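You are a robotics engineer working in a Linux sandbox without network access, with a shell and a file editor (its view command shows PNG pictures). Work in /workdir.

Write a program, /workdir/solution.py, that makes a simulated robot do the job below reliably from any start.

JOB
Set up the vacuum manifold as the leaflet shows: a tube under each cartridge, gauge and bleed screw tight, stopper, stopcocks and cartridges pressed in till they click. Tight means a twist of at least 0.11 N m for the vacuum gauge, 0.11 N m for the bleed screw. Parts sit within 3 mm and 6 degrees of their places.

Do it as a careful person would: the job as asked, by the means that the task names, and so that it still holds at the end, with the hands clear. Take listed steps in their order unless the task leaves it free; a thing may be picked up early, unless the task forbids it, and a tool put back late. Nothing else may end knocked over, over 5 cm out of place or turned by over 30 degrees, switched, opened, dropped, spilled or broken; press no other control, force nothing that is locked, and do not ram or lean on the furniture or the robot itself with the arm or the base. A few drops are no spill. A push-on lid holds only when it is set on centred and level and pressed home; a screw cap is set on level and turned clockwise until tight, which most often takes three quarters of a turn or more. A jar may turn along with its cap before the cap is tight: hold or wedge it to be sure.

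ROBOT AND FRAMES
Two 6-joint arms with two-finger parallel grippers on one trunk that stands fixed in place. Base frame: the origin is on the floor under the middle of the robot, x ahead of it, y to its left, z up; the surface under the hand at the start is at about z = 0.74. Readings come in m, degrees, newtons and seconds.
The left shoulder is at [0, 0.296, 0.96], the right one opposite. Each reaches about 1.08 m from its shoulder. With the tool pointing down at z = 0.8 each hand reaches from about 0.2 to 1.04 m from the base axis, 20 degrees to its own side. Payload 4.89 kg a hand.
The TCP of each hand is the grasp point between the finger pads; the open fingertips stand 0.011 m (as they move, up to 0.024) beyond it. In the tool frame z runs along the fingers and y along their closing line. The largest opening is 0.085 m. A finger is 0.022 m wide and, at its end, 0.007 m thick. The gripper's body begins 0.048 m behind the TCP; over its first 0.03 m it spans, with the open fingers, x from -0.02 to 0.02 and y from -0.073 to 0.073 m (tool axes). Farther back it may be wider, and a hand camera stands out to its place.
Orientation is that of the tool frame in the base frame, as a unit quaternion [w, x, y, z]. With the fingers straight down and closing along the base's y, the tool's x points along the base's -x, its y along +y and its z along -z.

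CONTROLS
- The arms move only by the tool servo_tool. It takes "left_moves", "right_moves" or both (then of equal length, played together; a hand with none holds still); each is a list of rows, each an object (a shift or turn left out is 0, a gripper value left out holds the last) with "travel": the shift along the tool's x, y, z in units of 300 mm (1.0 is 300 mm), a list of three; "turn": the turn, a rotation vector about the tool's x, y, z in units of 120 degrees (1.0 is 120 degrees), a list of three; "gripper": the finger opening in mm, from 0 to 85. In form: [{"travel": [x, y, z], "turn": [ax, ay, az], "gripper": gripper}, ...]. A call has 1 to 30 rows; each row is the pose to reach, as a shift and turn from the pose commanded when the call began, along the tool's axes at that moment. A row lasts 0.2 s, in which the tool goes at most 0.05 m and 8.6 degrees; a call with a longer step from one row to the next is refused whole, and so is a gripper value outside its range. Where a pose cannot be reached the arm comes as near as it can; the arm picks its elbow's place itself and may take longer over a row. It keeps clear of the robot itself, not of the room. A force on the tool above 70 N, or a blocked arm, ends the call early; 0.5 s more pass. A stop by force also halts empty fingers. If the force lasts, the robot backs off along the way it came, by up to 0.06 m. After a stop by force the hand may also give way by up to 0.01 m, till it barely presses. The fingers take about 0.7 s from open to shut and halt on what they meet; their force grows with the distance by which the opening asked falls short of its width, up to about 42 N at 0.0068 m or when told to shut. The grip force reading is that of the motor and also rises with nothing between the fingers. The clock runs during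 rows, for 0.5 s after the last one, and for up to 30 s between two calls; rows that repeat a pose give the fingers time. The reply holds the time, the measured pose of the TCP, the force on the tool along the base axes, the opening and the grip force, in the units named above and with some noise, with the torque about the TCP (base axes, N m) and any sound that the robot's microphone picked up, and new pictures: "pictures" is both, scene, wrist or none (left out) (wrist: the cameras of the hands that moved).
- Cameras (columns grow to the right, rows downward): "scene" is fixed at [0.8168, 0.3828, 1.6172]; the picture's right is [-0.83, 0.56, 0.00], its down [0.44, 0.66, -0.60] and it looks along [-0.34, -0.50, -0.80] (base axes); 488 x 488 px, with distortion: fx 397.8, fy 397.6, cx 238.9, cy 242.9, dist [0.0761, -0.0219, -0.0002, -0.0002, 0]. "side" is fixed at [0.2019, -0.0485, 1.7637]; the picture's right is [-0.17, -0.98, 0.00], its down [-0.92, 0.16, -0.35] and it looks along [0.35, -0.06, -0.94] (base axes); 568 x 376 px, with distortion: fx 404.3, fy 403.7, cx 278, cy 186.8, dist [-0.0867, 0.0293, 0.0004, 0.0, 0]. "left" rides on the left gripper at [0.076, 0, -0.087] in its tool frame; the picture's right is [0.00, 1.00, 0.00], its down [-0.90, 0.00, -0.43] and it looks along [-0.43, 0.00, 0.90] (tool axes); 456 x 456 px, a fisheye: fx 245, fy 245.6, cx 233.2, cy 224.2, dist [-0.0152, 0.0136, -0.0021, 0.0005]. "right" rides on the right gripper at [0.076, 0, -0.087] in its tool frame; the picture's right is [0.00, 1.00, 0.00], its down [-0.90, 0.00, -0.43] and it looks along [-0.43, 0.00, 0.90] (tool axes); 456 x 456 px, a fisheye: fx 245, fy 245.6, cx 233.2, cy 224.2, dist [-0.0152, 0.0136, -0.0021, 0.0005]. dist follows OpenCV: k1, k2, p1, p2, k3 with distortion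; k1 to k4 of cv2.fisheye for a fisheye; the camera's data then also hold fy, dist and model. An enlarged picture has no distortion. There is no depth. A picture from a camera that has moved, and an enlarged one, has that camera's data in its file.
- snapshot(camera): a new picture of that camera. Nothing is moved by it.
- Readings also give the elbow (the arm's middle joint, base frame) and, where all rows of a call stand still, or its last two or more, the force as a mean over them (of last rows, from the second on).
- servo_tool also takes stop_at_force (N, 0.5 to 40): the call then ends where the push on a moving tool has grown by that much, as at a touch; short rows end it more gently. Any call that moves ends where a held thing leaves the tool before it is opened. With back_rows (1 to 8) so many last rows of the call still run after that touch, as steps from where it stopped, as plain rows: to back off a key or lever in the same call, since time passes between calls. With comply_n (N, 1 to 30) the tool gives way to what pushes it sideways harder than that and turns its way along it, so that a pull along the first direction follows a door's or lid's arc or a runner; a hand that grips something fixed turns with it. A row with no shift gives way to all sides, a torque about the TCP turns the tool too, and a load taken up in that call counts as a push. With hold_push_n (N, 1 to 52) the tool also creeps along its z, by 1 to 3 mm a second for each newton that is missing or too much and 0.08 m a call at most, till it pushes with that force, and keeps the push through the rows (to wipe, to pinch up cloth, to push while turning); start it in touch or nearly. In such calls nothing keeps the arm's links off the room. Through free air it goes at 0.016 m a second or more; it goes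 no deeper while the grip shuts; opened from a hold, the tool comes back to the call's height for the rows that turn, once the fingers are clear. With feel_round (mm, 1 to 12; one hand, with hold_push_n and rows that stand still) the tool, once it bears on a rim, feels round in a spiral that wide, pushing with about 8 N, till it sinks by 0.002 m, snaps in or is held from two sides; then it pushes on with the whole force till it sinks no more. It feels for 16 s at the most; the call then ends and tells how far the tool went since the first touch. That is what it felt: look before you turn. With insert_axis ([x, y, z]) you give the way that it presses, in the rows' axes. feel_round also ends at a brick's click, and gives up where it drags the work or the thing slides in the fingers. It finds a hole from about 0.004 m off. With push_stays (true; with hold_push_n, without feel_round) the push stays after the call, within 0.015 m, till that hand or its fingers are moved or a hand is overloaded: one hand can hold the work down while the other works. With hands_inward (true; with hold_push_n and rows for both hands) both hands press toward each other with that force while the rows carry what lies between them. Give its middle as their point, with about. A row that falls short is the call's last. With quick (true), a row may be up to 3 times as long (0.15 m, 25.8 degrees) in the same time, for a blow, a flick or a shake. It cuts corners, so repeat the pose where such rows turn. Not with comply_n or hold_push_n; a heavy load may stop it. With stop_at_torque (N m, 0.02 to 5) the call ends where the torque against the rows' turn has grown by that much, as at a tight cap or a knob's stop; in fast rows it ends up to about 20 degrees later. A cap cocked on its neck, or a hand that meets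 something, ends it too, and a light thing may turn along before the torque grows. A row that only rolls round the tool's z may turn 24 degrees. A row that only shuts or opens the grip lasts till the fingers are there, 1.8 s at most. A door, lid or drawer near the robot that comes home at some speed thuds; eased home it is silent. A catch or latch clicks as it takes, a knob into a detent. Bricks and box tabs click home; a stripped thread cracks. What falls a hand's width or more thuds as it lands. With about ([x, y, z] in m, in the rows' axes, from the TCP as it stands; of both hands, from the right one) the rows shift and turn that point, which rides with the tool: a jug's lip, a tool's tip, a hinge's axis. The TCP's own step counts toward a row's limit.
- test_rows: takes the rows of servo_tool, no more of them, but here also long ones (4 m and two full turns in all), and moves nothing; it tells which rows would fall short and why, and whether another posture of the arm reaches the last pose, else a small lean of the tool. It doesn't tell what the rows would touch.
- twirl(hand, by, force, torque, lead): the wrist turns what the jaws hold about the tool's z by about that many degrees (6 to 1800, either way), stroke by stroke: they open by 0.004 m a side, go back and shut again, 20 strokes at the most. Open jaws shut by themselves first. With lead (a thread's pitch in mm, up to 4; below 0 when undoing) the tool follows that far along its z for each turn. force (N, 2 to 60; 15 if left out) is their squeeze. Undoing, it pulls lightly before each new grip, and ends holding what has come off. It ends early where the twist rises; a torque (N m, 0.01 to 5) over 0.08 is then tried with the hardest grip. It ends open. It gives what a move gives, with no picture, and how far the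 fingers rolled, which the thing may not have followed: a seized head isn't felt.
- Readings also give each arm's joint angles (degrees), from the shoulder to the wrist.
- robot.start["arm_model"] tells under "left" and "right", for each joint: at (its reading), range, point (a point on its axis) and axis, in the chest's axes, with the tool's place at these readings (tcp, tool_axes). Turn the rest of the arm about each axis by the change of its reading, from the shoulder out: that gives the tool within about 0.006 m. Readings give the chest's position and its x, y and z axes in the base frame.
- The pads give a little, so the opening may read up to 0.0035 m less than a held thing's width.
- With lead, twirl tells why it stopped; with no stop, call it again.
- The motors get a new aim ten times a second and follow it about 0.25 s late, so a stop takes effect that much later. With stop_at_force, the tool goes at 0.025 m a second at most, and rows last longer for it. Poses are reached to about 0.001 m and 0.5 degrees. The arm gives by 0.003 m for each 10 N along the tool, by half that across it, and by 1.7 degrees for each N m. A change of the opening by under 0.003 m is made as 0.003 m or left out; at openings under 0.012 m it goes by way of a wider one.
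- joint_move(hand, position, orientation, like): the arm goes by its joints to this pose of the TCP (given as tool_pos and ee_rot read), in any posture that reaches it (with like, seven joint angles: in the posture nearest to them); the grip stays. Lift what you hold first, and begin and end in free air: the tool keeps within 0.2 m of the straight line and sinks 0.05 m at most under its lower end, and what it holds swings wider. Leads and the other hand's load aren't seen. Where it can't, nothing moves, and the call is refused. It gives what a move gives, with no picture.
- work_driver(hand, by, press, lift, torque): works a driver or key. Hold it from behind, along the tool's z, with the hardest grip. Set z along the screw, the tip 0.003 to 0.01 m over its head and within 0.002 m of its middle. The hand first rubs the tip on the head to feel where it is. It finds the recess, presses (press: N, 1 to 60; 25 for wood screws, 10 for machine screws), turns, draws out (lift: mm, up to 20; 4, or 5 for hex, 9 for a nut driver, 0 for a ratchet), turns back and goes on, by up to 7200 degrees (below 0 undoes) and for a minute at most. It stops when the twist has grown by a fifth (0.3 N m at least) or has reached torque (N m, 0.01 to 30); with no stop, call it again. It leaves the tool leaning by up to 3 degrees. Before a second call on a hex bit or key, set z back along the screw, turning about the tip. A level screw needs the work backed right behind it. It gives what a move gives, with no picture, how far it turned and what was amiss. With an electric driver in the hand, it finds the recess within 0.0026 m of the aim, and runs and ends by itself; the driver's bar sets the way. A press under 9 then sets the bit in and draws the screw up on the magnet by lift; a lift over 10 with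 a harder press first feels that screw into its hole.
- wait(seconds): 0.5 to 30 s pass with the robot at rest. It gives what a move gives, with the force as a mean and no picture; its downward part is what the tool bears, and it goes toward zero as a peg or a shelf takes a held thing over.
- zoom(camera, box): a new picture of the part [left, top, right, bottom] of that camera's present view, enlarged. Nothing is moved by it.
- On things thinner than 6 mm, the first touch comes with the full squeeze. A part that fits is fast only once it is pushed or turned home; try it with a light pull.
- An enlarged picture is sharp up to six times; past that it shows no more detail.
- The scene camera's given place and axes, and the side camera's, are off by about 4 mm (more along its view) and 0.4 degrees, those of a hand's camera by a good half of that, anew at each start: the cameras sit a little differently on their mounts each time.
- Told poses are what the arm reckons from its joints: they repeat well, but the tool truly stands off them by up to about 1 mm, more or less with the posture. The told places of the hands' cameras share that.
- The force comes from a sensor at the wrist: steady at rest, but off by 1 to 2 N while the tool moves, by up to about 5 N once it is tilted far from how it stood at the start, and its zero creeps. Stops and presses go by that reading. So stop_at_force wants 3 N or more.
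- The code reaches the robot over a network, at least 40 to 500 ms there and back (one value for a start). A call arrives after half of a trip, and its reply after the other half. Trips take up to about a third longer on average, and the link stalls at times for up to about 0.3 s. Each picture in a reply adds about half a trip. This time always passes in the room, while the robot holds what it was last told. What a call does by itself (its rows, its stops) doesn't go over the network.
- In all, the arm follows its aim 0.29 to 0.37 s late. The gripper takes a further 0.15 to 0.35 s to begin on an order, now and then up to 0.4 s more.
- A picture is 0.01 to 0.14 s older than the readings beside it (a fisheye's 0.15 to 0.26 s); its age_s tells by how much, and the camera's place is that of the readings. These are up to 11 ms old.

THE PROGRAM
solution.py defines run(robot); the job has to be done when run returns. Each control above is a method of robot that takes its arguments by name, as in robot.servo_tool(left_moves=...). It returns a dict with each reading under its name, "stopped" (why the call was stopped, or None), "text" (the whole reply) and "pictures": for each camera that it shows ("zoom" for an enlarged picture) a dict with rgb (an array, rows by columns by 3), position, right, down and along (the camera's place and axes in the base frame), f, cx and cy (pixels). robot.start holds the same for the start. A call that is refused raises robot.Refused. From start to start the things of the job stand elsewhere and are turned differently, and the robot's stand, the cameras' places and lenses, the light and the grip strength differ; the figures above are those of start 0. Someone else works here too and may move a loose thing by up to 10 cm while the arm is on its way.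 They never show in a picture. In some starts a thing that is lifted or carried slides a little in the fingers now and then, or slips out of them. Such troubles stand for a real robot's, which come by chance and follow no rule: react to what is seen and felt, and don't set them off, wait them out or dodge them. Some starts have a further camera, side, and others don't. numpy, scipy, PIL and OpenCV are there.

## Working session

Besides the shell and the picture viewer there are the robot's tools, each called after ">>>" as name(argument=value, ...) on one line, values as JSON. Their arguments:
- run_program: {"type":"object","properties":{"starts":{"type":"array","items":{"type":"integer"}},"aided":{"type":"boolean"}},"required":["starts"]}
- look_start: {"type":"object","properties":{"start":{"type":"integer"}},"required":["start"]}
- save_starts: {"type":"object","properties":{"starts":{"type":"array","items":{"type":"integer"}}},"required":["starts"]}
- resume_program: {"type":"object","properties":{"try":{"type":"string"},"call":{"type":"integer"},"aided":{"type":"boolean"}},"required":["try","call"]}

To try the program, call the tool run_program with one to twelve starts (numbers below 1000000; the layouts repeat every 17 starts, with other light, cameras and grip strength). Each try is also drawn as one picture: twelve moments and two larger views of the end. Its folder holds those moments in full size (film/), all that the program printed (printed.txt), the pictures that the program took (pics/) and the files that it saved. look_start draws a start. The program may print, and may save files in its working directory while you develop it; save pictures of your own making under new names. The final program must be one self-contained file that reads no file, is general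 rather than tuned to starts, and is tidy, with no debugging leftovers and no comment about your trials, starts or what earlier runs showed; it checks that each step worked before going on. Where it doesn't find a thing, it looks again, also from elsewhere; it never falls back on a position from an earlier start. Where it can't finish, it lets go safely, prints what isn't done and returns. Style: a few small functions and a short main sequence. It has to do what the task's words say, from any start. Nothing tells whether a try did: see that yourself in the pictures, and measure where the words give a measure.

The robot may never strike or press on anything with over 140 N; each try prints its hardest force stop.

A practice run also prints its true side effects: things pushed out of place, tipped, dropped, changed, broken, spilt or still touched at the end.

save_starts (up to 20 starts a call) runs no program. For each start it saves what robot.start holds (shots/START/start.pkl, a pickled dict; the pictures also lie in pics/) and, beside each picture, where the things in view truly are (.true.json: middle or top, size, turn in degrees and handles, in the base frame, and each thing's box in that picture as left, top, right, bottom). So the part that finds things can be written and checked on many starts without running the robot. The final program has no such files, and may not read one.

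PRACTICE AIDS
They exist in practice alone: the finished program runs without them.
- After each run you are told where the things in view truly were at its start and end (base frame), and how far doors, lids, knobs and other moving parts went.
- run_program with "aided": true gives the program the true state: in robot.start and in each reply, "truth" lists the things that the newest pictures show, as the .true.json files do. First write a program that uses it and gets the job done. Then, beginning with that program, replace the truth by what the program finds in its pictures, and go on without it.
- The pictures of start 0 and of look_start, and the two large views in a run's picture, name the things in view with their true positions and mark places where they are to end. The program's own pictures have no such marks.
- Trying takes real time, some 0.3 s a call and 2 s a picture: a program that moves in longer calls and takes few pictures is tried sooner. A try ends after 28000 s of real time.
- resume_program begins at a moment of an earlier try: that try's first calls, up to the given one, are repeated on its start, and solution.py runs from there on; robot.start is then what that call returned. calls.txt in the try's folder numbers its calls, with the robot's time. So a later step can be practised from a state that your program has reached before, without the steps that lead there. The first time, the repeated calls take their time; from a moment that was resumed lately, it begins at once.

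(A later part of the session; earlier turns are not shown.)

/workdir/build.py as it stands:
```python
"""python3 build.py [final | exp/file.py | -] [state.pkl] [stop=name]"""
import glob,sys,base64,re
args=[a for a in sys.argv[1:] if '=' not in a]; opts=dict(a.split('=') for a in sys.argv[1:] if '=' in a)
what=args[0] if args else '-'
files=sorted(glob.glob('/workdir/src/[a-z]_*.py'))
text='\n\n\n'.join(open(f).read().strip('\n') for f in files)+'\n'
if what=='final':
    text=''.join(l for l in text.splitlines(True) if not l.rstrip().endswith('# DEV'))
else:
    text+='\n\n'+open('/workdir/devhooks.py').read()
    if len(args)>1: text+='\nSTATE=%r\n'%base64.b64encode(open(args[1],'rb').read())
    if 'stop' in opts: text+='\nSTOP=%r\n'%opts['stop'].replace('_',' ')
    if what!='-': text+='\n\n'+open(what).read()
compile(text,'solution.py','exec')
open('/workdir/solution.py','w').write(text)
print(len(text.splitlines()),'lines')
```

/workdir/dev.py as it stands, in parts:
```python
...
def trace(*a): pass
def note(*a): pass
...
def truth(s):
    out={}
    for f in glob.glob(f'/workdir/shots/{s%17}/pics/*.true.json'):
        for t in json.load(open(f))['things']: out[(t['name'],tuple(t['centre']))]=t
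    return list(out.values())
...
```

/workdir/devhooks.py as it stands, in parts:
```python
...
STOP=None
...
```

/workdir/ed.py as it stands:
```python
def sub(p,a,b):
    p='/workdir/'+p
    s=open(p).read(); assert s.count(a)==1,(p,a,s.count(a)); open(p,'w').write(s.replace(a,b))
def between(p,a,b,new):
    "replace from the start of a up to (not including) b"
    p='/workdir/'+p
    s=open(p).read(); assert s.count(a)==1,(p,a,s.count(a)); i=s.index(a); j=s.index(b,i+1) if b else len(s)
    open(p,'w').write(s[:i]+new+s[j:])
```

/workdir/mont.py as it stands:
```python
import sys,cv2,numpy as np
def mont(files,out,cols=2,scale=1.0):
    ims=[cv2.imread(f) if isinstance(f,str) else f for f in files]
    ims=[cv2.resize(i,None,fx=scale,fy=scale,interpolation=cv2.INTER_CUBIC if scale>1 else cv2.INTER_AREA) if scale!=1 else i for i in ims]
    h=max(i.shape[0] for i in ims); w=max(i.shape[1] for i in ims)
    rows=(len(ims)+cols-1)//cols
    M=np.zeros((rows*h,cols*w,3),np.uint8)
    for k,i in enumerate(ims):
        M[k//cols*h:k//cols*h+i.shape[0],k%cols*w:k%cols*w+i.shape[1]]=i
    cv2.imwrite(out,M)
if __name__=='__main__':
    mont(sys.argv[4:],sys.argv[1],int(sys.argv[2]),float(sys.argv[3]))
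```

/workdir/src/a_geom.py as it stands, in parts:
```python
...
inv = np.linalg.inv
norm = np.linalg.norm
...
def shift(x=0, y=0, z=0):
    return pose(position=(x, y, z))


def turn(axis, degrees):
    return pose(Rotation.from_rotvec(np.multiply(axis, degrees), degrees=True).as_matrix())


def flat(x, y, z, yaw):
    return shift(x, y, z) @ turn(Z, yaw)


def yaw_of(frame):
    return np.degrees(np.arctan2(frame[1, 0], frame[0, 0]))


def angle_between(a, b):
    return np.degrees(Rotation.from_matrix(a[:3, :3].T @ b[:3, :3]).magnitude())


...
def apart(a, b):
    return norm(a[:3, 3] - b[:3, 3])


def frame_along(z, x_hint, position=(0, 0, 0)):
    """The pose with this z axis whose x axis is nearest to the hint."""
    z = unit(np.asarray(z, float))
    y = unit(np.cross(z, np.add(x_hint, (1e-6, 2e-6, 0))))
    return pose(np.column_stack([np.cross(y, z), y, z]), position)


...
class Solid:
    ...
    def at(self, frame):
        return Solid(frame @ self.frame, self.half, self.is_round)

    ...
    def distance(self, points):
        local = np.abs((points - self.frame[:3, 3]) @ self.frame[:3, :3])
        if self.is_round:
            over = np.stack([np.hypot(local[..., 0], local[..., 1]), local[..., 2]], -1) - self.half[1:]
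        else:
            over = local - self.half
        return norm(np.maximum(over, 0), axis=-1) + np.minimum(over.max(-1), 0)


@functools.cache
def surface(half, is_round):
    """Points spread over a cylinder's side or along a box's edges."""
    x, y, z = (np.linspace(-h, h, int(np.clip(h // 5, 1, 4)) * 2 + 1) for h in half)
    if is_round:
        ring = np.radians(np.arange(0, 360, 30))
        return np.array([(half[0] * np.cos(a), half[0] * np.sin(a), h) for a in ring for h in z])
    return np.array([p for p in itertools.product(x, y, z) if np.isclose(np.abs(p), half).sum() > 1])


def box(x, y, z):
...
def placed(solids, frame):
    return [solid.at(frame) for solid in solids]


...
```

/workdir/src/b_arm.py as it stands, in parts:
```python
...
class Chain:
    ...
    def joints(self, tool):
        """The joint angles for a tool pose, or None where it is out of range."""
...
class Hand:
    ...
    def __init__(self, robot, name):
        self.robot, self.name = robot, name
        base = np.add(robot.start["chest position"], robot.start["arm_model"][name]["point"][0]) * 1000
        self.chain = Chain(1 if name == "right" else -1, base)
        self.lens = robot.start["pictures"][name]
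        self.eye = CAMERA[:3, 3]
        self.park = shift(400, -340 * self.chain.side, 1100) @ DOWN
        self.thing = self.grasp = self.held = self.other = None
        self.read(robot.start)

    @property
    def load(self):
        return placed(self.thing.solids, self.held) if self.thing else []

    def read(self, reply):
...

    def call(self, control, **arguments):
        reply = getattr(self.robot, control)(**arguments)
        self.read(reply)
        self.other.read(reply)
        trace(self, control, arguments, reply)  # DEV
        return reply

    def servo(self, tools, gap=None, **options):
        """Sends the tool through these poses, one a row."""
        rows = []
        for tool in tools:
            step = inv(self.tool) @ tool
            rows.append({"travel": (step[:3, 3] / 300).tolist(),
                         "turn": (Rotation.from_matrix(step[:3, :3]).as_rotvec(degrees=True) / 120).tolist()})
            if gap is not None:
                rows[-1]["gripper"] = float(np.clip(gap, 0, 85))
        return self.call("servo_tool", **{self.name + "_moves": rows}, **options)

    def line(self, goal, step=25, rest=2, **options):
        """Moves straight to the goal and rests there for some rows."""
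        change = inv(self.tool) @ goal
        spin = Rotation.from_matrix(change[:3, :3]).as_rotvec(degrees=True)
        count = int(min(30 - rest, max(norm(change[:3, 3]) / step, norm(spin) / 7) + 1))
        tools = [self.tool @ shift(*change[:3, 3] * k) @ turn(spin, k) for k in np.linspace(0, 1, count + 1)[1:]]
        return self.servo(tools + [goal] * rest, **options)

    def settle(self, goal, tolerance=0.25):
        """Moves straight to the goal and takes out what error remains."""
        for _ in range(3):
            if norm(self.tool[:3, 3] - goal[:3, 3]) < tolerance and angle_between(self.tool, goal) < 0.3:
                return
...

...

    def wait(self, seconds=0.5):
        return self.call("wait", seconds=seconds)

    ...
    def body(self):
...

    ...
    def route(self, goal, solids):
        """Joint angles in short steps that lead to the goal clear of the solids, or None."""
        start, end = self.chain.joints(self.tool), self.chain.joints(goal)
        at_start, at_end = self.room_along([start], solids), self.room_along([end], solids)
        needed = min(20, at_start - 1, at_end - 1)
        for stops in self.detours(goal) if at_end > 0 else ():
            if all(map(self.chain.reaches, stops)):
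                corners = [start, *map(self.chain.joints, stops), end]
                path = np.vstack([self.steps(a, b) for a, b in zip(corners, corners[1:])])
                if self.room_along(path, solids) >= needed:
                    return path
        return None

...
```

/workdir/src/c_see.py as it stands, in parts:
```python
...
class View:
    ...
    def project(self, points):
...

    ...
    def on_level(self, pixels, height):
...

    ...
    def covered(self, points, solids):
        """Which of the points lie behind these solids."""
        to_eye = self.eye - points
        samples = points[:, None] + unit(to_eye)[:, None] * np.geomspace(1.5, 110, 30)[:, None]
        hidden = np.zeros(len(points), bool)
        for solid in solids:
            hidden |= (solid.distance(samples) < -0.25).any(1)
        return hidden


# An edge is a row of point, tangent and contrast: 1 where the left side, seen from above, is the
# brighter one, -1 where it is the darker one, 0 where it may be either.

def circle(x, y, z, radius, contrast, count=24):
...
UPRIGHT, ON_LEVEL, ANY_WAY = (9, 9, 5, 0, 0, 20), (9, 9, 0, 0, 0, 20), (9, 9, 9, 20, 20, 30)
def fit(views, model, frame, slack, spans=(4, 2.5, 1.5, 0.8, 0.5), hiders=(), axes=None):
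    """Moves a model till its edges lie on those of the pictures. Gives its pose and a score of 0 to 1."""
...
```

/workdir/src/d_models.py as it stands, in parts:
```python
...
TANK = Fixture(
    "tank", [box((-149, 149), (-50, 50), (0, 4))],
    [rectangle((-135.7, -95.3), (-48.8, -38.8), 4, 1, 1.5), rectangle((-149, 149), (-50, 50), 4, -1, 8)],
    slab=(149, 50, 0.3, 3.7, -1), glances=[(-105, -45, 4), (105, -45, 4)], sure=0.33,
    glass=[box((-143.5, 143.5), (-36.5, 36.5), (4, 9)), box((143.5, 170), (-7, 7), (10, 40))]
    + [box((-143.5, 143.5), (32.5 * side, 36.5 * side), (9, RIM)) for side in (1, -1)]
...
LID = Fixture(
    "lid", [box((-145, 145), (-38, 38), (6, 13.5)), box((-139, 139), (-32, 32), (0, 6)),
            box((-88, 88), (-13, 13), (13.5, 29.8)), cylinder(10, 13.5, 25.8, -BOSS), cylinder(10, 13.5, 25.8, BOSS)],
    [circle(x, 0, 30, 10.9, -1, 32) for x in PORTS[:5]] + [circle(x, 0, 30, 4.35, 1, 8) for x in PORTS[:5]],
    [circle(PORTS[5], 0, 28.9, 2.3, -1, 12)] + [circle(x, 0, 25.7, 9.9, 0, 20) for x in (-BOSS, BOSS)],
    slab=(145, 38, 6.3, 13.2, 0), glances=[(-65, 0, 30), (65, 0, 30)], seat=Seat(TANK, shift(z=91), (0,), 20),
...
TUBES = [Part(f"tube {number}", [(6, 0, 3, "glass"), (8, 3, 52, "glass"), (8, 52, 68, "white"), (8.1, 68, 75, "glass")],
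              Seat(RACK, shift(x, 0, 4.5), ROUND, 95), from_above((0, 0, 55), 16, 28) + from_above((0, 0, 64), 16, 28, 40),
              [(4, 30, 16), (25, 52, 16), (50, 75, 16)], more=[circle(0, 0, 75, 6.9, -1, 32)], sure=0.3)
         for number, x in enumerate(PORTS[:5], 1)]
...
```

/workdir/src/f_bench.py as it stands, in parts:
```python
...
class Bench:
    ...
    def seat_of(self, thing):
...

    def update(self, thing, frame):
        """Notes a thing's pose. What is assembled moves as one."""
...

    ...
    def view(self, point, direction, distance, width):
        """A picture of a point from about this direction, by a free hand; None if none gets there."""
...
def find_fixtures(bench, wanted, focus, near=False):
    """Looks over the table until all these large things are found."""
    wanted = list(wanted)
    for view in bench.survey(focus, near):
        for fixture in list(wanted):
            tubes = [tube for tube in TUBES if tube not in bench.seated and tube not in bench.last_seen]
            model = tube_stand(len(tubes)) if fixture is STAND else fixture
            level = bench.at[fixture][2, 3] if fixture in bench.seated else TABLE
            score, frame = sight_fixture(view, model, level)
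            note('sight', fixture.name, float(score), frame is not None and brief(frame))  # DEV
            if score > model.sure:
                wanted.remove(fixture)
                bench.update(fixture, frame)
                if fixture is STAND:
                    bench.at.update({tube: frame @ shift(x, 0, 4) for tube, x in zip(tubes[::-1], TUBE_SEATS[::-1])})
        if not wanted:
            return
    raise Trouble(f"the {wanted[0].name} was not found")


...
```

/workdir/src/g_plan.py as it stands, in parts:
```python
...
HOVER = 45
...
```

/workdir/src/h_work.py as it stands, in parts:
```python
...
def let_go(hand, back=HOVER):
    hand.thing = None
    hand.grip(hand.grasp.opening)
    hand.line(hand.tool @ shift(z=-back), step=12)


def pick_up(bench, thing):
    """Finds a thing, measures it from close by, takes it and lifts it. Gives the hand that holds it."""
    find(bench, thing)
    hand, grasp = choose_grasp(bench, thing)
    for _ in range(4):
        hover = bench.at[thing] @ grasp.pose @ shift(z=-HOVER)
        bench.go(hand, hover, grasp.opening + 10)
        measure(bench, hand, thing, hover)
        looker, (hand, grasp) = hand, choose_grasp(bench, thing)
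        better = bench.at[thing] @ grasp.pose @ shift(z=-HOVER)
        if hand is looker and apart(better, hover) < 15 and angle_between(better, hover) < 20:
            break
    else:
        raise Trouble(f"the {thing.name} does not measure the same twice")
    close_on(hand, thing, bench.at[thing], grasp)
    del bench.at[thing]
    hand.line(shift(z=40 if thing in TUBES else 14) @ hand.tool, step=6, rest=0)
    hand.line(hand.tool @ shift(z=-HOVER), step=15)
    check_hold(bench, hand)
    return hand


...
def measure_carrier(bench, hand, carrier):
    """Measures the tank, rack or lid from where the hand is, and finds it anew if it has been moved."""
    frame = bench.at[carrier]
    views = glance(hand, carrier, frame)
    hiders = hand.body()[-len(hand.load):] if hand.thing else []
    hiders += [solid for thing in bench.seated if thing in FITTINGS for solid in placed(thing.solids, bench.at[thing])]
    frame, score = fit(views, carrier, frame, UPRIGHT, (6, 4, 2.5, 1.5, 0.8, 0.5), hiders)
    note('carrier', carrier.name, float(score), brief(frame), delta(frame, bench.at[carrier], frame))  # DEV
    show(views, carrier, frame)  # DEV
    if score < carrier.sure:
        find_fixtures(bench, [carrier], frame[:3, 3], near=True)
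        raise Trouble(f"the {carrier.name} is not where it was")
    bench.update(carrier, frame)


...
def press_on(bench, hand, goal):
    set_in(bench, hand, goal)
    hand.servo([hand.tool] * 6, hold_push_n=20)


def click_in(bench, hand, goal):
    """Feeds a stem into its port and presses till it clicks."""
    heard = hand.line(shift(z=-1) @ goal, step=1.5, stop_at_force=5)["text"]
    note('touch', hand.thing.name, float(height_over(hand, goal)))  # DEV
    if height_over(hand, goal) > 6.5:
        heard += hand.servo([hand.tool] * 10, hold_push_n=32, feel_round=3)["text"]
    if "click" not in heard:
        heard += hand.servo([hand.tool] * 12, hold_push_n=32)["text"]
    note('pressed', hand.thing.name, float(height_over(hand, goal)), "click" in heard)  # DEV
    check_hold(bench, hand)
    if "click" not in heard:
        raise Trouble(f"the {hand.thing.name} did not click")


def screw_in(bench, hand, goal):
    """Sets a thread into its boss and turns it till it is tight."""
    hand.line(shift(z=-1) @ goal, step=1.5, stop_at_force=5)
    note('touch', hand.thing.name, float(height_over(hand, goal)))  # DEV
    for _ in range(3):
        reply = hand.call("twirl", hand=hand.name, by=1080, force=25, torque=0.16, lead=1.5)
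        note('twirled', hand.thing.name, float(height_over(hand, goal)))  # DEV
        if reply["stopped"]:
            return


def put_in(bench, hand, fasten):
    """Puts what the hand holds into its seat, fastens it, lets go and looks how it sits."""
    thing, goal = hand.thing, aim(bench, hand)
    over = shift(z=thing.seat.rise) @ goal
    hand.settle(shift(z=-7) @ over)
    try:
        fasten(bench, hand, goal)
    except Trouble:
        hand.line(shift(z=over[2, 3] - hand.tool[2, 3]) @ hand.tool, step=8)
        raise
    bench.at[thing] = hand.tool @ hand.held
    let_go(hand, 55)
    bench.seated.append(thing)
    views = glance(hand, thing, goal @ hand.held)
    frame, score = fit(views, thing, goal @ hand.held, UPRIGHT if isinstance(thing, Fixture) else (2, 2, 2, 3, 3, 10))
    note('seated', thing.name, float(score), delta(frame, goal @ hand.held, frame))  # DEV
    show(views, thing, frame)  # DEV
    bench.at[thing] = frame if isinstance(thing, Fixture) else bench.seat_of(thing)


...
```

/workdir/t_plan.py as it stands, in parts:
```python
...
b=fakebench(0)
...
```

View /workdir/start0/pics/000_scene.png

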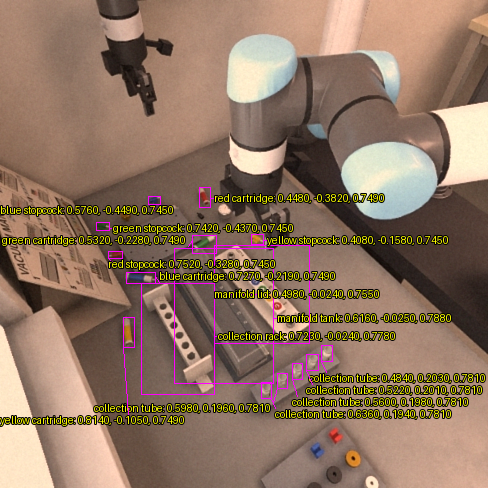

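```bash
cd /workdir && ls runs && nproc && free -g && sed 's/head pan.*//' runs/010_start0/log.txt | cut -c1-210 | head -120
```

```text
002_start0
003_start0
005_start13
006_start1
006_start11
006_start12
006_start14
006_start15
006_start16
006_start4
006_start5
006_start8
007_start4
008_start0
008_start12
008_start3
008_start4
008_start7
009_start0
009_start4
010_start0
010_start15
010_start5
011_start0
012_start0
012_start5
013_start0
013_start3
2
               total        used        free      shared  buff/cache   available
Mem:               3           0           3           0           0           3
Swap:              0           0           0
1 3.1s l servo moves=12 -> (400.1 340.3 1099.9 yaw -179.9 tilt 179.9) gap 50.4 F[1.1 0.3 0.7] T[-0.02  0.15  0.  ]  
2 4.2s l wait seconds=0.5 -> (400.2 340.2 1099.9 yaw -179.9 tilt 179.9) gap 50.4 F[1.2 0.  0.6] T[ 0.02  0.17 -0.01]  
3 zoom l f=600
## mount [-1.19  0.03  0.98] 0.80
4 6.4s r servo moves=7 -> (400.2 -339.9 1100.2 yaw 180.0 tilt 179.8) gap 50.4 F[ 0.  -0.5  0.2] T[ 0.07  0.   -0.02]  
5 7.4s r wait seconds=0.5 -> (400.3 -339.9 1100.2 yaw 180.0 tilt 179.8) gap 50.4 F[ 0.5 -0.1  0.1] T[ 0.02  0.06 -0.02]  
6 zoom r f=600
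## mount [ 1.33 -0.09  1.56] 0.76
7 11.6s r servo moves=17 -> (889.9 -365.3 1045.9 yaw 150.1 tilt 175.7) gap 85.1 F[-0.1 -0.2  0. ] T[ 0.03 -0.04 -0.01]  
8 zoom r f=258
## sight parts plate 0.96 (639.8 -307.0 747.9 yaw -0.1 tilt 0.0)
9 14.9s r servo moves=10 -> (800.8 -31.9 1055.0 yaw 150.1 tilt 175.8) gap 85.1 F[-0.1 -0.2  0.6] T[ 0.03 -0.02 -0.02]  
10 zoom r f=256
## sight tank 0.67 (620.2 -17.6 748.1 yaw -91.7 tilt 0.0)
## sight rack 0.93 (723.8 -24.7 742.7 yaw 88.6 tilt 0.0)
## sight lid 0.81 (498.4 -24.7 739.5 yaw -87.6 tilt 0.0)
## sight tube stand 0.00 False
11 19.5s r servo moves=10 -> (549.7 -30.6 1054.7 yaw 150.0 tilt 176.2) gap 85.1 F[-0.1 -0.3  0.6] T[ 0.04 -0.02 -0.02]  
12 zoom r f=256
## sight tube stand 0.50 (561.6 197.3 738.4 yaw 176.6 tilt 0.0)
## ===== rack call 12 t 19.50
## plan rack right seat w 6 room 47.71 (721.4 -125.7 819.9 yaw 178.6 tilt 180.0)
13 22.7s r servo moves=9 -> (721.3 -126.8 865.6 yaw 178.5 tilt 179.5) gap 36.1 F[-0.2  0.   0.3] T[ 0.01 -0.02 -0.01]  
14 zoom r f=480
15 zoom r f=433
## measure rack [np.float64(0.79)] (723.4 -24.8 739.9 yaw 88.7 tilt 0.0) was (723.8 -24.7 742.7 yaw 88.6 tilt 0.0)
## plan rack right seat w 6 room 47.32 (721.1 -125.8 817.1 yaw 178.7 tilt 180.0)
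16 24.3s r servo moves=3 -> (721.3 -125.4 861.5 yaw 178.5 tilt 179.7) gap 26.0 F[ 0.  -0.1  0.7] T[-0.02 -0.01 -0.02]  
17 26.6s r servo moves=8 stop_at_force=8 -> (721.1 -125.7 825.1 yaw 179.0 tilt 179.9) gap 26.0 F[ 0.1 -0.5  0.6] T[ 0.06  0.   -0.01]  
18 28.6s r servo moves=7 stop_at_force=6 -> (721.0 -126.1 817.1 yaw 178.5 tilt 179.8) gap 26.0 F[ 0.4 -0.3  0.6] T[ 0.03  0.06 -0.01]  
19 30.3s r servo moves=2 -> (721.0 -126.1 817.1 yaw 178.5 tilt 179.8) gap 5.9 F[ 0.3 -0.6  0.4] T[0.06 0.05 0.03]  
20 31.6s r servo moves=3 -> (721.0 -126.7 831.6 yaw 178.5 tilt 180.0) gap 5.9 F[ 0.1  0.1 -1.7] T[-0.22  0.03 -0.01]  
21 33.4s r servo moves=6 -> (720.9 -126.6 875.9 yaw 178.5 tilt 179.9) gap 5.9 F[ 0.2 -0.2 -2. ] T[-0.18  0.03 -0.02]  
22 35.5s r servo moves=7 -> (617.5 -118.8 949.7 yaw 177.9 tilt 179.6) gap 5.9 F[-0.1 -0.7 -1.6] T[-0.08  0.   -0.01]  
23 zoom r f=543
24 zoom r f=736
## carrier tank 0.60 (617.4 -15.7 740.7 yaw -91.5 tilt 0.0) d[-1.8 -2.8 -7.4 | 0.0 -0.0 0.1]
25 37.0s r servo moves=3 -> (614.8 -117.0 926.8 yaw 178.4 tilt 179.7) gap 5.9 F[ 0.1 -0.4 -1.1] T[-0.13  0.03  0.  ]  
26 zoom r f=334
27 zoom r f=377
## held rack 0.84 d[-0.5 0.9 0.5 | -0.4 -0.3 -0.2]
28 38.8s r servo moves=3 -> (615.0 -118.2 919.5 yaw 178.4 tilt 179.7) gap 5.9 F[ 0.   0.1 -1.2] T[-0.22  0.01  0.  ]  
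29 40.1s r servo moves=3 -> (615.8 -117.5 919.3 yaw 179.0 tilt 179.4) gap 5.9 F[-0.3  0.2 -1.6] T[-0.21 -0.03 -0.02]  
30 41.4s r servo moves=3 -> (615.1 -118.8 919.9 yaw 178.3 tilt 179.5) gap 5.9 F[-0.2 -0.1 -1.7] T[-0.17 -0.02 -0.02]  
31 45.6s r servo moves=18 stop_at_force=6 -> (614.9 -117.6 834.0 yaw 178.4 tilt 179.4) gap 5.9 F[ 0.   0.  -1.3] T[-0.2   0.01 -0.01]  
32 47.9s r servo moves=10 stop_at_force=5 -> (614.9 -117.5 826.0 yaw 178.4 tilt 179.5) gap 5.9 F[ 0.  -0.3  0.4] T[-0.16 -0.02  0.02] stopped in row 9 (right hand): the force on the tool changed by as much as w
## set in rack -0.41
33 49.4s r servo moves=2 -> (614.9 -117.6 826.0 yaw 178.4 tilt 179.5) gap 26.0 F[ 0.3 -0.6  0.5] T[0.08 0.05 0.  ]  
34 51.4s r servo moves=7 -> (614.5 -117.6 880.6 yaw 178.4 tilt 179.5) gap 26.0 F[ 0.3  0.  -0.1] T[ 0.    0.04 -0.02]  
35 zoom r f=510
36 zoom r f=437
## seated rack 0.79 d[-0.1 -0.4 -0.2 | -0.0 -0.0 -0.1]
## ===== tube 1 call 36 t 51.40
## plan tube 1 left seat w 16 room 13.71 (637.5 192.8 821.6 yaw 176.6 tilt 180.0)
37 55.6s r servo moves=13 -> (400.4 -340.7 1100.5 yaw 179.9 tilt 179.7) gap 26.0 F[0.1 0.4 0.4] T[-0.07  0.02 -0.01]  
38 58.8s l servo moves=12 -> (637.6 192.5 867.0 yaw 176.9 tilt 179.8) gap 38.4 F[0.4 0.2 0.5] T[-0.03  0.07  0.01]  
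39 zoom l f=664
40 60.3s l servo moves=4 -> (639.4 223.3 881.8 yaw 176.4 tilt 179.6) gap 38.4 F[0.9 0.4 0.3] T[-0.04  0.12  0.  ]  
41 zoom l f=697
## measure tube 1 [np.float64(0.6)] (636.0 194.7 742.9 yaw 176.6 tilt 0.4) was (637.5 192.8 742.4 yaw 176.6 tilt 0.0)
## plan tube 1 left seat w 16 room 15.74 (635.4 194.8 822.1 yaw 176.6 tilt 179.6)
42 62.7s l servo moves=4 -> (634.7 194.4 867.3 yaw 176.4 tilt 179.5) gap 28.3 F[ 1.  -0.3  0.6] T[0.04 0.15 0.  ]  
43 65.0s l servo moves=8 stop_at_force=8 -> (635.1 195.1 829.5 yaw 176.4 tilt 179.5) gap 28.3 F[0.7 0.3 0. ] T[-0.03  0.1   0.01]  
44 66.8s l servo moves=6 stop_at_force=6 -> (635.4 194.9 822.0 yaw 176.9 tilt 179.6) gap 28.3 F[ 0.1 -0.3  0.2] T[0.06 0.   0.01]  
45 68.5s l servo moves=2 -> (635.4 194.9 822.0 yaw 176.9 tilt 179.5) gap 16.0 F[ 0.5 -0.1  0.4] T[0.01 0.05 0.01]  
46 70.6s l servo moves=7 -> (635.7 194.7 862.3 yaw 176.9 tilt 179.5) gap 16.0 F[ 0.2 -0.3 -0.1] T[ 0.06  0.02 -0.01]  
47 72.4s l servo moves=6 -> (634.9 195.0 907.6 yaw 176.9 tilt 179.5) gap 16.0 F[0.7 0.4 0.2] T[-0.05  0.1  -0.01]  
48 76.5s l servo moves=16 -> (616.5 -85.7 926.0 yaw 88.5 tilt 179.3) gap 16.0 F[ 0.2 -0.1  0.6] T[0.02 0.03 0.  ]  
49 zoom l f=627
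50 zoom l f=412
## carrier rack 0.87 (616.5 -13.7 749.4 yaw 88.3 tilt 0.0) d[2.1 1.4 -0.1 | -0.0 0.0 0.0]
51 zoom l f=496
## held tube 1 0.55 d[-0.3 -1.3 -0.3 | -0.6 0.5 -0.0]
52 78.4s l servo moves=3 -> (615.2 -83.7 921.9 yaw 88.5 tilt 179.5) gap 16.0 F[ 1.5 -0.2  0.4] T[0.03 0.2  0.01]  
53 79.7s l servo moves=3 -> (616.0 -84.1 921.0 yaw 89.0 tilt 179.2) gap 16.0 F[ 1.1  0.3 -0.3] T[-0.05  0.16  0.  ]  
54 80.9s l servo moves=3 -> (615.3 -83.8 920.9 yaw 88.5 tilt 179.5) gap 16.0 F[ 1.2  0.4 -0.4] T[-0.05  0.16  0.  ]  
55 84.8s l servo moves=16 stop_at_force=6 -> (615.6 -83.8 841.7 yaw 88.5 tilt 179.5) gap 16.0 F[ 0.6 -0.3  0.6] T[0.06 0.08 0.01]  
56 87.7s l servo moves=11 stop_at_force=5 -> (615.9 -84.1 831.5 yaw 88.5 tilt 179.5) gap 16.0 F[0.1 0.8 4.2] T[-0.01  0.18  0.02]  
## set in tube 1 -1.76
57 89.5s l servo moves=2 -> (615.9 -84.0 831.5 yaw 88.5 tilt 179.5) gap 28.0 F[0.9 0.5 0.2] T[-0.07  0.13  0.02]  
58 91.6s l servo moves=7 -> (615.6 -83.5 884.2 yaw 88.5 tilt 179.5) gap 28.0 F[ 0.5 -0.2  0.4] T[ 0.04  0.06 -0.02]  
59 zoom l f=678
## seated tube 1 0.48 d[0.4 -0.3 0.3 | -0.2 0.4 0.0]
## ===== tube 2 call 59 t 91.60
## plan tube 2 left seat w 16 room 2.90 (599.5 195.1 821.6 yaw 86.6 tilt 180.0)
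60 95.3s l servo moves=10 -> (599.0 195.4 866.0 yaw 86.9 tilt 179.7) gap 38.1 F[ 0.7 -0.4  0.2] T[0.07 0.09 0.01]  
61 zoom l f=660
62 96.8s l servo moves=4 -> (629.4 193.2 881.0 yaw 86.4 tilt 179.7) gap 38.1 F[0.8 0.4 0.3] T[-0.07  0.1   0.  ]  
63 zoom l f=692
## measure tube 2 [np.float64(0.64)] (596.1 197.1 743.2 yaw 176.6 tilt 0.5) was (599.5 195.1 742.4 yaw 176.6 tilt 0.0)
## plan tube 2 left seat w 16 room 3.32 (596.1 197.8 822.3 yaw 56.6 tilt 179.5)
64 99.7s l servo moves=6 -> (596.8 197.7 867.9 yaw 56.9 tilt 179.5) gap 38.1 F[ 1.5 -0.2  0. ] T[0.06 0.2  0.01]  
65 zoom l f=660
66 101.3s l servo moves=4 -> (620.5 181.7 882.2 yaw 56.5 tilt 179.7) gap 38.1 F[ 1.  -0.3  0.5] T[0.05 0.14 0.  ]  
67 zoom l f=693
## measure tube 2 [np.float64(0.66)] (595.6 197.3 743.4 yaw 176.6 tilt 0.8) was (596.1 197.1 743.2 yaw 176.6 tilt 0.5)
## plan tube 2 left seat w 16 room 3.42 (596.2 198.2 822.5 yaw 56.6 tilt 179.2)
68 103.7s l servo moves=4 -> (596.9 198.9 867.4 yaw 56.5 tilt 179.0) gap 28.0 F[ 1.  -0.2  0. ] T[0.04 0.13 0.01]  
69 105.9s l servo moves=8 stop_at_force=8 -> (596.5 198.4 831.0 yaw 57.0 tilt 179.0) gap 28.0 F[ 0.8 -0.2  0.3] T[0.04 0.1  0.02]  
70 108.0s l servo moves=7 stop_at_force=6 -> (595.8 197.2 821.9 yaw 56.3 tilt 179.4) gap 28.0 F[ 0.9 -0.4  0.5] T[0.06 0.13 0.01]  
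71 109.6s l servo moves=2 -> (596.7 198.3 822.1 yaw 56.3 tilt 179.3) gap 15.7 F[ 1.6 -0.5  0.3] T[0.02 0.09 0.01]  
72 111.7s l servo moves=7 -> (595.6 198.2 861.6 yaw 56.3 tilt 179.4) gap 15.7 F[0.4 0.2 0.6] T[-0.02  0.05 -0.01]  
73 113.6s l servo moves=6 -> (596.1 198.8 907.4 yaw 56.3 tilt 179.4) gap 15.7 F[ 1.3  0.3 -0.2] T[-0.04  0.17 -0.01]  
74 116.6s l servo moves=11 -> (616.2 -55.6 927.6 yaw 88.2 tilt 179.7) gap 15.7 F[0.7 0.6 0.4] T[-0.09  0.1   0.  ]  
75 zoom l f=686
76 zoom l f=440
## carrier rack 0.82 (616.2 -13.6 749.2 yaw 88.3 tilt 0.0) d[0.0 0.3 -0.1 | -0.0 -0.0 -0.1]
77 zoom l f=495
## held tube 2 0.47 d[-0.5 -0.8 -0.3 | 0.7 1.0 -0.0]
78 118.5s l servo moves=3 -> (616.4 -55.5 921.2 yaw 87.7 tilt 179.2) gap 15.7 F[1.2 0.7 0. ] T[-0.09  0.15  0.01]  
79 119.8s l servo moves=3 -> (616.5 -55.7 920.1 yaw 88.2 tilt 179.2) gap 15.7 F[1.1 0.3 0.1] T[-0.03  0.14  0.01]  
80 121.0s l servo moves=3 -> (615.7 -55.0 921.1 yaw 88.2 tilt 179.2) gap 15.7 F[ 1.   0.6 -0.3] T[-0.07  0.13  0.02]  
81 125.1s l servo moves=17 stop_at_force=6 -> (616.2 -55.8 841.1 yaw 87.7 tilt 179.7) gap 15.7 F[ 0.3 -0.5  0.4] T[0.07 0.03 0.01]  
82 127.9s l servo moves=11 stop_at_force=5 -> (616.4 -55.5 831.3 yaw 87.7 tilt 178.9) gap 15.7 F[ 1.1 -0.6  1.3] T[0.09 0.15 0.01] stopped in row 11 (left hand): the force on the tool changed by as much as was 
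## set in tube 2 -1.51
83 129.3s l servo moves=2 -> (616.4 -55.5 831.3 yaw 87.7 tilt 178.9) gap 28.3 F[ 1.  -0.5  0.5] T[0.08 0.15 0.01]  
84 131.4s l servo moves=7 -> (616.7 -54.6 885.9 yaw 87.7 tilt 178.9) gap 28.3 F[ 0.9  0.2 -0.4] T[-0.03  0.11 -0.01]  
85 zoom l f=682
## seated tube 2 0.44 d[-0.2 -1.4 0.7 | -0.6 -0.3 0.0]
## ===== tube 3 call 85 t 131.40
```

```bash
cd /workdir && cat > /tmp/p1.py <<'EOF'
import sys; sys.path.insert(0,'/workdir')
from ed import *
# exact occlusion
sub('src/a_geom.py','''        return norm(np.maximum(over, 0), axis=-1) + np.minimum(over.max(-1), 0)
''','''        return norm(np.maximum(over, 0), axis=-1) + np.minimum(over.max(-1), 0)

    def hides(self, points, eye):
        """Which of the points lie behind the solid, seen from the eye."""
        start, way = (points - self.frame[:3, 3]) @ self.frame[:3, :3], (eye - points) @ self.frame[:3, :3] + 1e-9
        half = self.half - 0.25
        enter, leave = np.sort([(-half - start) / way, (half - start) / way], axis=0)
        if self.is_round:
            square, cross, radial = ((a[:, :2] * b[:, :2]).sum(1) for a, b in ((way, way), (start, way), (start, start)))
            root = np.sqrt(np.maximum(cross ** 2 - square * (radial - half[0] ** 2), 0))
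            enter[:, 0], leave[:, 0] = (-cross - root) / square, (-cross + root) / square
        return np.maximum(enter.max(1), 1.5 / norm(way, axis=1)) < np.minimum(leave.min(1), 1)
''')
between('src/c_see.py','        to_eye = self.eye - points\n','\n\n# An edge is','''        return np.any([np.zeros(len(points), bool), *(solid.hides(points, self.eye) for solid in solids)], axis=0)
''')
sub('src/a_geom.py','''def frame_along(''','''def between(a, b, share):
    """The pose this share of the way from a to b."""
    change = inv(a) @ b
    return a @ shift(*change[:3, 3] * share) @ turn(spin_of(change), share)


def frame_along(''')
sub('src/a_geom.py','''def angle_between(a, b):
    return np.degrees(Rotation.from_matrix(a[:3, :3].T @ b[:3, :3]).magnitude())
''','''def spin_of(frame):
    return Rotation.from_matrix(frame[:3, :3]).as_rotvec(degrees=True)


def angle_between(a, b):
    return np.degrees(np.arccos(np.clip((np.sum(a[:3, :3] * b[:3, :3]) - 1) / 2, -1, 1)))
''')
sub('src/b_arm.py','''        self.read(robot.start)

''','''        self.read(robot.start)
        self.aim = self.tool

''')
between('src/b_arm.py','    def call(self, control','    def wait(self','''    def call(self, control, **arguments):
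        reply = getattr(self.robot, control)(**arguments)
        self.read(reply)
        self.other.read(reply)
        trace(self, control, arguments, reply)  # DEV
        return reply

    def servo(self, tools, gap=None, **options):
        """Sends the tool through these poses, one a row. Rows count from the aim, the pose last commanded."""
        rows = [{"travel": (step[:3, 3] / 300).tolist(), "turn": (spin_of(step) / 120).tolist()}
                | ({} if gap is None else {"gripper": float(np.clip(gap, 0, 85))}) for step in inv(self.aim) @ tools]
        reply = self.call("servo_tool", **{self.name + "_moves": rows}, **options)
        as_told = not reply["stopped"] and "hold_push_n" not in options and apart(tools[-1], self.tool) < 5
        self.aim = between(tools[-1], self.tool, 0.2 if as_told else 1)
        return reply

    def line(self, goal, step=25, rest=2, **options):
        """Moves straight to the goal and rests there for some rows."""
        count = int(min(30 - rest, max(apart(self.aim, goal) / step, angle_between(self.aim, goal) / 7) + 1))
        return self.servo([between(self.aim, goal, (k + 1) / count) for k in range(count)] + [goal] * rest, **options)

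    def stay(self, rows, **options):
        return self.servo([self.aim] * rows, **options)

    def grip(self, gap):
        self.stay(2, gap=gap)
        return self.gap

''')
sub('src/b_arm.py','start, end = self.chain.joints(self.tool), self.chain.joints(goal)','start, end = self.chain.joints(self.aim), self.chain.joints(goal)')
sub('src/h_work.py','hand.settle(shift(z=-7) @ over)','hand.line(shift(z=-7) @ over)')
sub('src/h_work.py','hand.servo([hand.tool] * 6, hold_push_n=20)','hand.stay(6, hold_push_n=20)')
sub('src/h_work.py','hand.servo([hand.tool] * 10, hold_push_n=32, feel_round=3)','hand.stay(10, hold_push_n=32, feel_round=3)')
sub('src/h_work.py','hand.servo([hand.tool] * 12, hold_push_n=32)','hand.stay(12, hold_push_n=32)')
sub('src/h_work.py','''        note('twirled\'''','''        hand.aim = hand.tool
        note('twirled\'''')
sub('src/h_work.py','''    hand.line(shift(z=40 if thing in TUBES else 14) @ hand.tool, step=6, rest=0)
    hand.line(hand.tool @ shift(z=-HOVER), step=15)''','''    hand.line(shift(z=40 if thing in TUBES else 14) @ hand.aim, step=6, rest=0)
    hand.line(hand.aim @ shift(z=-HOVER), step=15)''')
sub('src/h_work.py','hand.line(hand.tool @ shift(z=-back), step=12)','hand.line(hand.aim @ shift(z=-back), step=12)')
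# carrier
between('src/h_work.py','    hiders = hand.body()[-len(hand.load):]','    note(\'carrier\'','''    hiders = placed(hand.load, hand.tool)
    hiders += [solid for thing in bench.seated if isinstance(thing, Part) for solid in placed(thing.solids, bench.at[thing])]
    frame, score = fit(views, carrier, frame, UPRIGHT, (6, 4, 2.5, 1.5, 0.8, 0.5), hiders)
''')
sub('src/h_work.py','find_fixtures(bench, [carrier], frame[:3, 3], near=True)','find_fixtures(bench, [LID if carrier is LID else TANK], frame[:3, 3], near=True)')
sub('src/h_work.py','''    bench.at[thing] = frame if isinstance(thing, Fixture) else bench.seat_of(thing)
''','''    seat = bench.seat_of(thing)
    bench.at[thing] = frame @ turn(Z, 180 * (frame[:3, 0] @ seat[:3, 0] < 0)) if isinstance(thing, Fixture) else seat
''')
sub('src/f_bench.py','''                wanted.remove(fixture)
                bench.update(fixture, frame)
''','''                wanted.remove(fixture)
                frame = flat(*view.on_level(view.project(frame[:3, 3]), level)[0], yaw_of(frame))
                bench.update(fixture, frame)
''')
EOF
python3 /tmp/p1.py && grep -n "def between" src/*.py && sed -n 1,40p t_plan.py && ls exp && cat exp/e7.py | head -30
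```

```text
src/a_geom.py:77:def between(a, b, share):
from dev import *
import dev
dev.note=lambda *a:print('   ',*a)
b=fakebench(0)
b.at[PLATE]=flat(636,-307,740,0); b.room=surroundings(b.at[PLATE])
b.at[TANK]=flat(616,-15,740,-92); b.at[RACK]=flat(723,-24,740,-91); b.at[LID]=flat(498,-24,740,-87); b.at[STAND]=flat(620,200,740,0)
for t,x in zip(TUBES,TUBE_SEATS): b.at[t]=b.at[STAND]@shift(x,0,4)
def ly(x,y,z,yaw,roll=0): return flat(x,y,z,yaw)@turn(Y,89.5)@turn(Z,roll)
P={'red cartridge':ly(441,-419,747.5,79),'yellow stopcock':ly(400.8,-144.6,746.5,-70,70),'green cartridge':ly(497,-236.7,747.5,9),'blue stopcock':ly(559.7,-453.9,746.5,-7,70),
'purple cartridge':ly(534.8,-382.9,747.5,-35),'gauge':flat(436,-281.5,740,0),'stopper':ly(498.7,-337,746.5,99.8),'red stopcock':ly(770.5,-333.3,746.5,162,-70),'bleed screw':flat(676,-430,740,0),
'green stopcock':ly(728,-429,746.5,-46,70),'blue cartridge':ly(700.7,-194,747.5,-40),'purple stopcock':ly(681,-234,746.5,90,70),'yellow cartridge':ly(805.8,-143,747.5,71)}
T=things()
for n,f in P.items(): b.at[T[n]]=f
for t in [RACK,*TUBES,LID,*FITTINGS]:
    t0=time.time()
    try:
        h,g=choose_grasp(b,t)
        if g.use=='pass':
            g2,f=meeting(b,h,t,inv(g.pose),g.width); print('      meet',brief(f@g.pose),brief(f@g2.pose),g2.width)
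        else: g2=g; h=h.other
        if g.use!='shift': print('      put',brief(placement(b,h.other,t,inv(g2.pose),g2.opening)))
    except Trouble as e: print(e)
    print(t.name,'%.1fs'%(time.time()-t0))
    b.at[t]=b.seat_of(t); b.seated.append(t)
e1.py
e2.py
e3.py
e4.py
e5.py
e6.py
e7.py
lib0.py
def run(robot):
    b=Bench(robot); calibrate(b); find_everything_large(b)
    for h in b.hands:
        b.go(h,h.park,50); h.wait(); v=h.look(spot(h.tool,z=5),80); off=h.tool[:3,:3].T@(v.eye-v.told[:3,3])
        for yaw,tx,ty in ((0,0,0),(90,0,0),(-90,0,0),(45,0,0),(-135,0,0),(0,35,0),(0,-35,0),(0,0,25),(90,0,-35),(-90,0,-35)):
            tool=shift(*spot(b.at[LID],-14,0,30))@DOWN@turn(Z,yaw)@turn(X,tx)@turn(Y,ty)@shift(z=-90)
            try: b.go(h,tool,80)
            except Trouble: continue
            v=h.look(spot(b.at[LID],-14,0,30),170)
            f,sc=fit([v],LID,b.at[LID],UPRIGHT); p=spot(f,-14,0,30)
            note(h.name[0],yaw,tx,ty,'B',p,'A',p-v.eye+v.told[:3,3]+h.tool[:3,:3]@off,float(sc),float(yaw_of(f)))
```

```bash
cd /workdir && cat > /tmp/t.py <<'EOF'
import sys; sys.path.insert(0,'/workdir')
from dev import *
for s in range(17):
    T=truth(s); st=pickle.load(open(f'shots/{s}/start.pkl','rb'))
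    print(s,[ (t['name'][-4:],t['centre']) for t in T if t['name'] in('manifold tank','collection rack')], st['chest position'])
EOF
python3 /tmp/t.py; python3 t_plan.py 2>&1 | grep -v meet | grep -v put | cut -c1-150
```

```text
0 [('tank', [0.616, -0.025, 0.788]), ('rack', [0.723, -0.024, 0.778])] [0.0, 0.0001, 0.96]
1 [('tank', [0.632, -0.031, 0.788]), ('rack', [0.73, -0.03, 0.778])] [0.0, -0.0, 0.9598]
2 [('tank', [0.665, -0.1, 0.788]), ('rack', [0.769, -0.056, 0.778])] [-0.0001, -0.0002, 0.9601]
3 [('tank', [0.709, -0.042, 0.788]), ('rack', [0.816, -0.02, 0.778])] [-0.0002, 0.0001, 0.96]
4 [('tank', [0.594, -0.022, 0.788]), ('rack', [0.735, 0.04, 0.778])] [0.0, 0.0001, 0.96]
5 [('tank', [0.611, -0.04, 0.788]), ('rack', [0.819, -0.006, 0.778])] [0.0, 0.0, 0.96]
6 [('tank', [0.665, -0.05, 0.788]), ('rack', [0.78, -0.03, 0.778])] [0.0001, -0.0, 0.96]
7 [('tank', [0.713, -0.031, 0.788]), ('rack', [0.83, -0.03, 0.778])] [-0.0002, 0.0, 0.9602]
8 [('tank', [0.715, -0.05, 0.788]), ('rack', [0.822, -0.013, 0.778])] [-0.0001, -0.0, 0.96]
9 [('tank', [0.609, -0.047, 0.788]), ('rack', [0.721, 0.026, 0.778])] [-0.0, -0.0001, 0.96]
10 [('tank', [0.715, -0.05, 0.788]), ('rack', [0.83, -0.03, 0.778])] [0.0, -0.0, 0.96]
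11 [('tank', [0.671, -0.093, 0.788]), ('rack', [0.813, -0.053, 0.778])] [0.0001, -0.0, 0.9601]
12 [('tank', [0.705, -0.054, 0.788]), ('rack', [0.83, -0.03, 0.778])] [-0.0, -0.0, 0.9598]
13 [('tank', [0.715, -0.05, 0.788]), ('rack', [0.852, 0.006, 0.778])] [-0.0001, -0.0001, 0.9601]
14 [('tank', [0.726, -0.03, 0.788]), ('rack', [0.827, 0.004, 0.778])] [0.0001, -0.0001, 0.9601]
15 [('tank', [0.818, -0.022, 0.788]), ('rack', [0.926, -0.037, 0.778])] [0.0, -0.0, 0.9601]
16 [('tank', [0.615, -0.05, 0.788]), ('rack', [0.726, -0.018, 0.778])] [0.0, -0.0001, 0.96]
    plan rack right seat w 6 room 52.00853332172229 (721.2 -125.0 817.2 yaw 179.0 tilt 180.0)
rack 0.1s
    plan tube 1 left seat w 16 room 22.313812651491098 (544.0 200.0 823.2 yaw 180.0 tilt 180.0)
tube 1 0.5s
    plan tube 2 left seat w 16 room 19.596477634704772 (582.0 200.0 823.2 yaw 180.0 tilt 180.0)
tube 2 0.5s
    plan tube 3 left seat w 16 room 20.156298614271154 (620.0 200.0 823.2 yaw 180.0 tilt 180.0)
tube 3 0.5s
    plan tube 4 left seat w 16 room 21.414181188465875 (658.0 200.0 823.2 yaw 180.0 tilt 180.0)
tube 4 0.5s
    plan tube 5 left seat w 16 room 27.58093656792778 (696.0 200.0 823.2 yaw 180.0 tilt 180.0)
tube 5 0.5s
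    plan lid right seat w 26 room 9.883409238976162 (498.0 -24.0 780.3 yaw 93.0 tilt 180.0)
lid 0.1s
    plan gauge right seat w 40 room 29.07856818732085 (436.0 -281.5 786.4 yaw 180.0 tilt 180.0)
gauge 0.3s
    plan bleed screw right shift w 27 room 28.071020644015995 (674.5 -429.1 782.7 yaw 150.0 tilt 165.0)
bleed screw 0.5s
    plan stopper right pass w 4.3 room 14.927723877266297 (499.3 -340.6 766.1 yaw 99.8 tilt 179.5)
stopper 0.3s
no grasp reaches the red stopcock
red stopcock 1.1s
    plan yellow stopcock right pass w 4.3 room 70.0 (399.5 -141.2 766.1 yaw 110.0 tilt 179.5)
yellow stopcock 0.2s
    plan green stopcock right pass w 4.3 room 27.355182144142336 (721.4 -422.1 768.1 yaw 134.0 tilt 164.5)
green stopcock 0.2s
    plan blue stopcock right pass w 4.3 room 14.553916515523415 (560.4 -449.1 769.2 yaw 169.8 tilt 161.3)
blue stopcock 0.2s
    plan purple stopcock right pass w 20 room 4.972793461940654 (677.6 -223.2 765.2 yaw -90.0 tilt 179.5)
purple stopcock 1.1s
    plan red cartridge right pass w 15.5 room 52.74247182536698 (444.4 -401.5 764.9 yaw -101.0 tilt 179.5)
red cartridge 0.4s
    plan yellow cartridge right pass w 15.5 room 17.499613944564558 (812.2 -124.5 766.9 yaw -109.0 tilt 165.5)
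yellow cartridge 0.6s
    plan green cartridge right pass w 15.5 room 11.243099078914383 (514.6 -233.9 764.9 yaw -171.0 tilt 179.5)
green cartridge 0.4s
    plan blue cartridge right pass w 15.5 room 2.512479655119135 (714.4 -205.5 764.9 yaw 140.0 tilt 179.5)
blue cartridge 0.4s
    plan purple cartridge right shift w 15.5 room 2.862303585965977 (564.2 -403.5 765.0 yaw 145.0 tilt 179.5)
purple cartridge 2.8s
```

```bash
cd /workdir && cat > lg <<'EOF'
#!/bin/bash
# lg run [from-pattern] [n] : compact log
sed 's/head pan.*//; s/np.float64//g; s/stopped in row/STOP/; s/ hand): the force on the tool changed by as much as.*/ force/; s/stop_at_force/saf/; s/ moves=/ n/; s/ servo//' runs/$1/log.txt | if [ -n "$2" ]; then sed -n "/$2/,\$p"; else cat; fi | head -${3:-1000} | cut -c1-${4:-200}
EOF
cat > nt <<'EOF'
#!/bin/bash
# nt run [from-pattern] [n]: notes only
./lg $1 "$2" 100000 170 | grep '^##' | cut -c4- | head -${3:-1000}
EOF
chmod +x lg nt; python3 build.py - stop=stopper
```

```text
1491 lines
```

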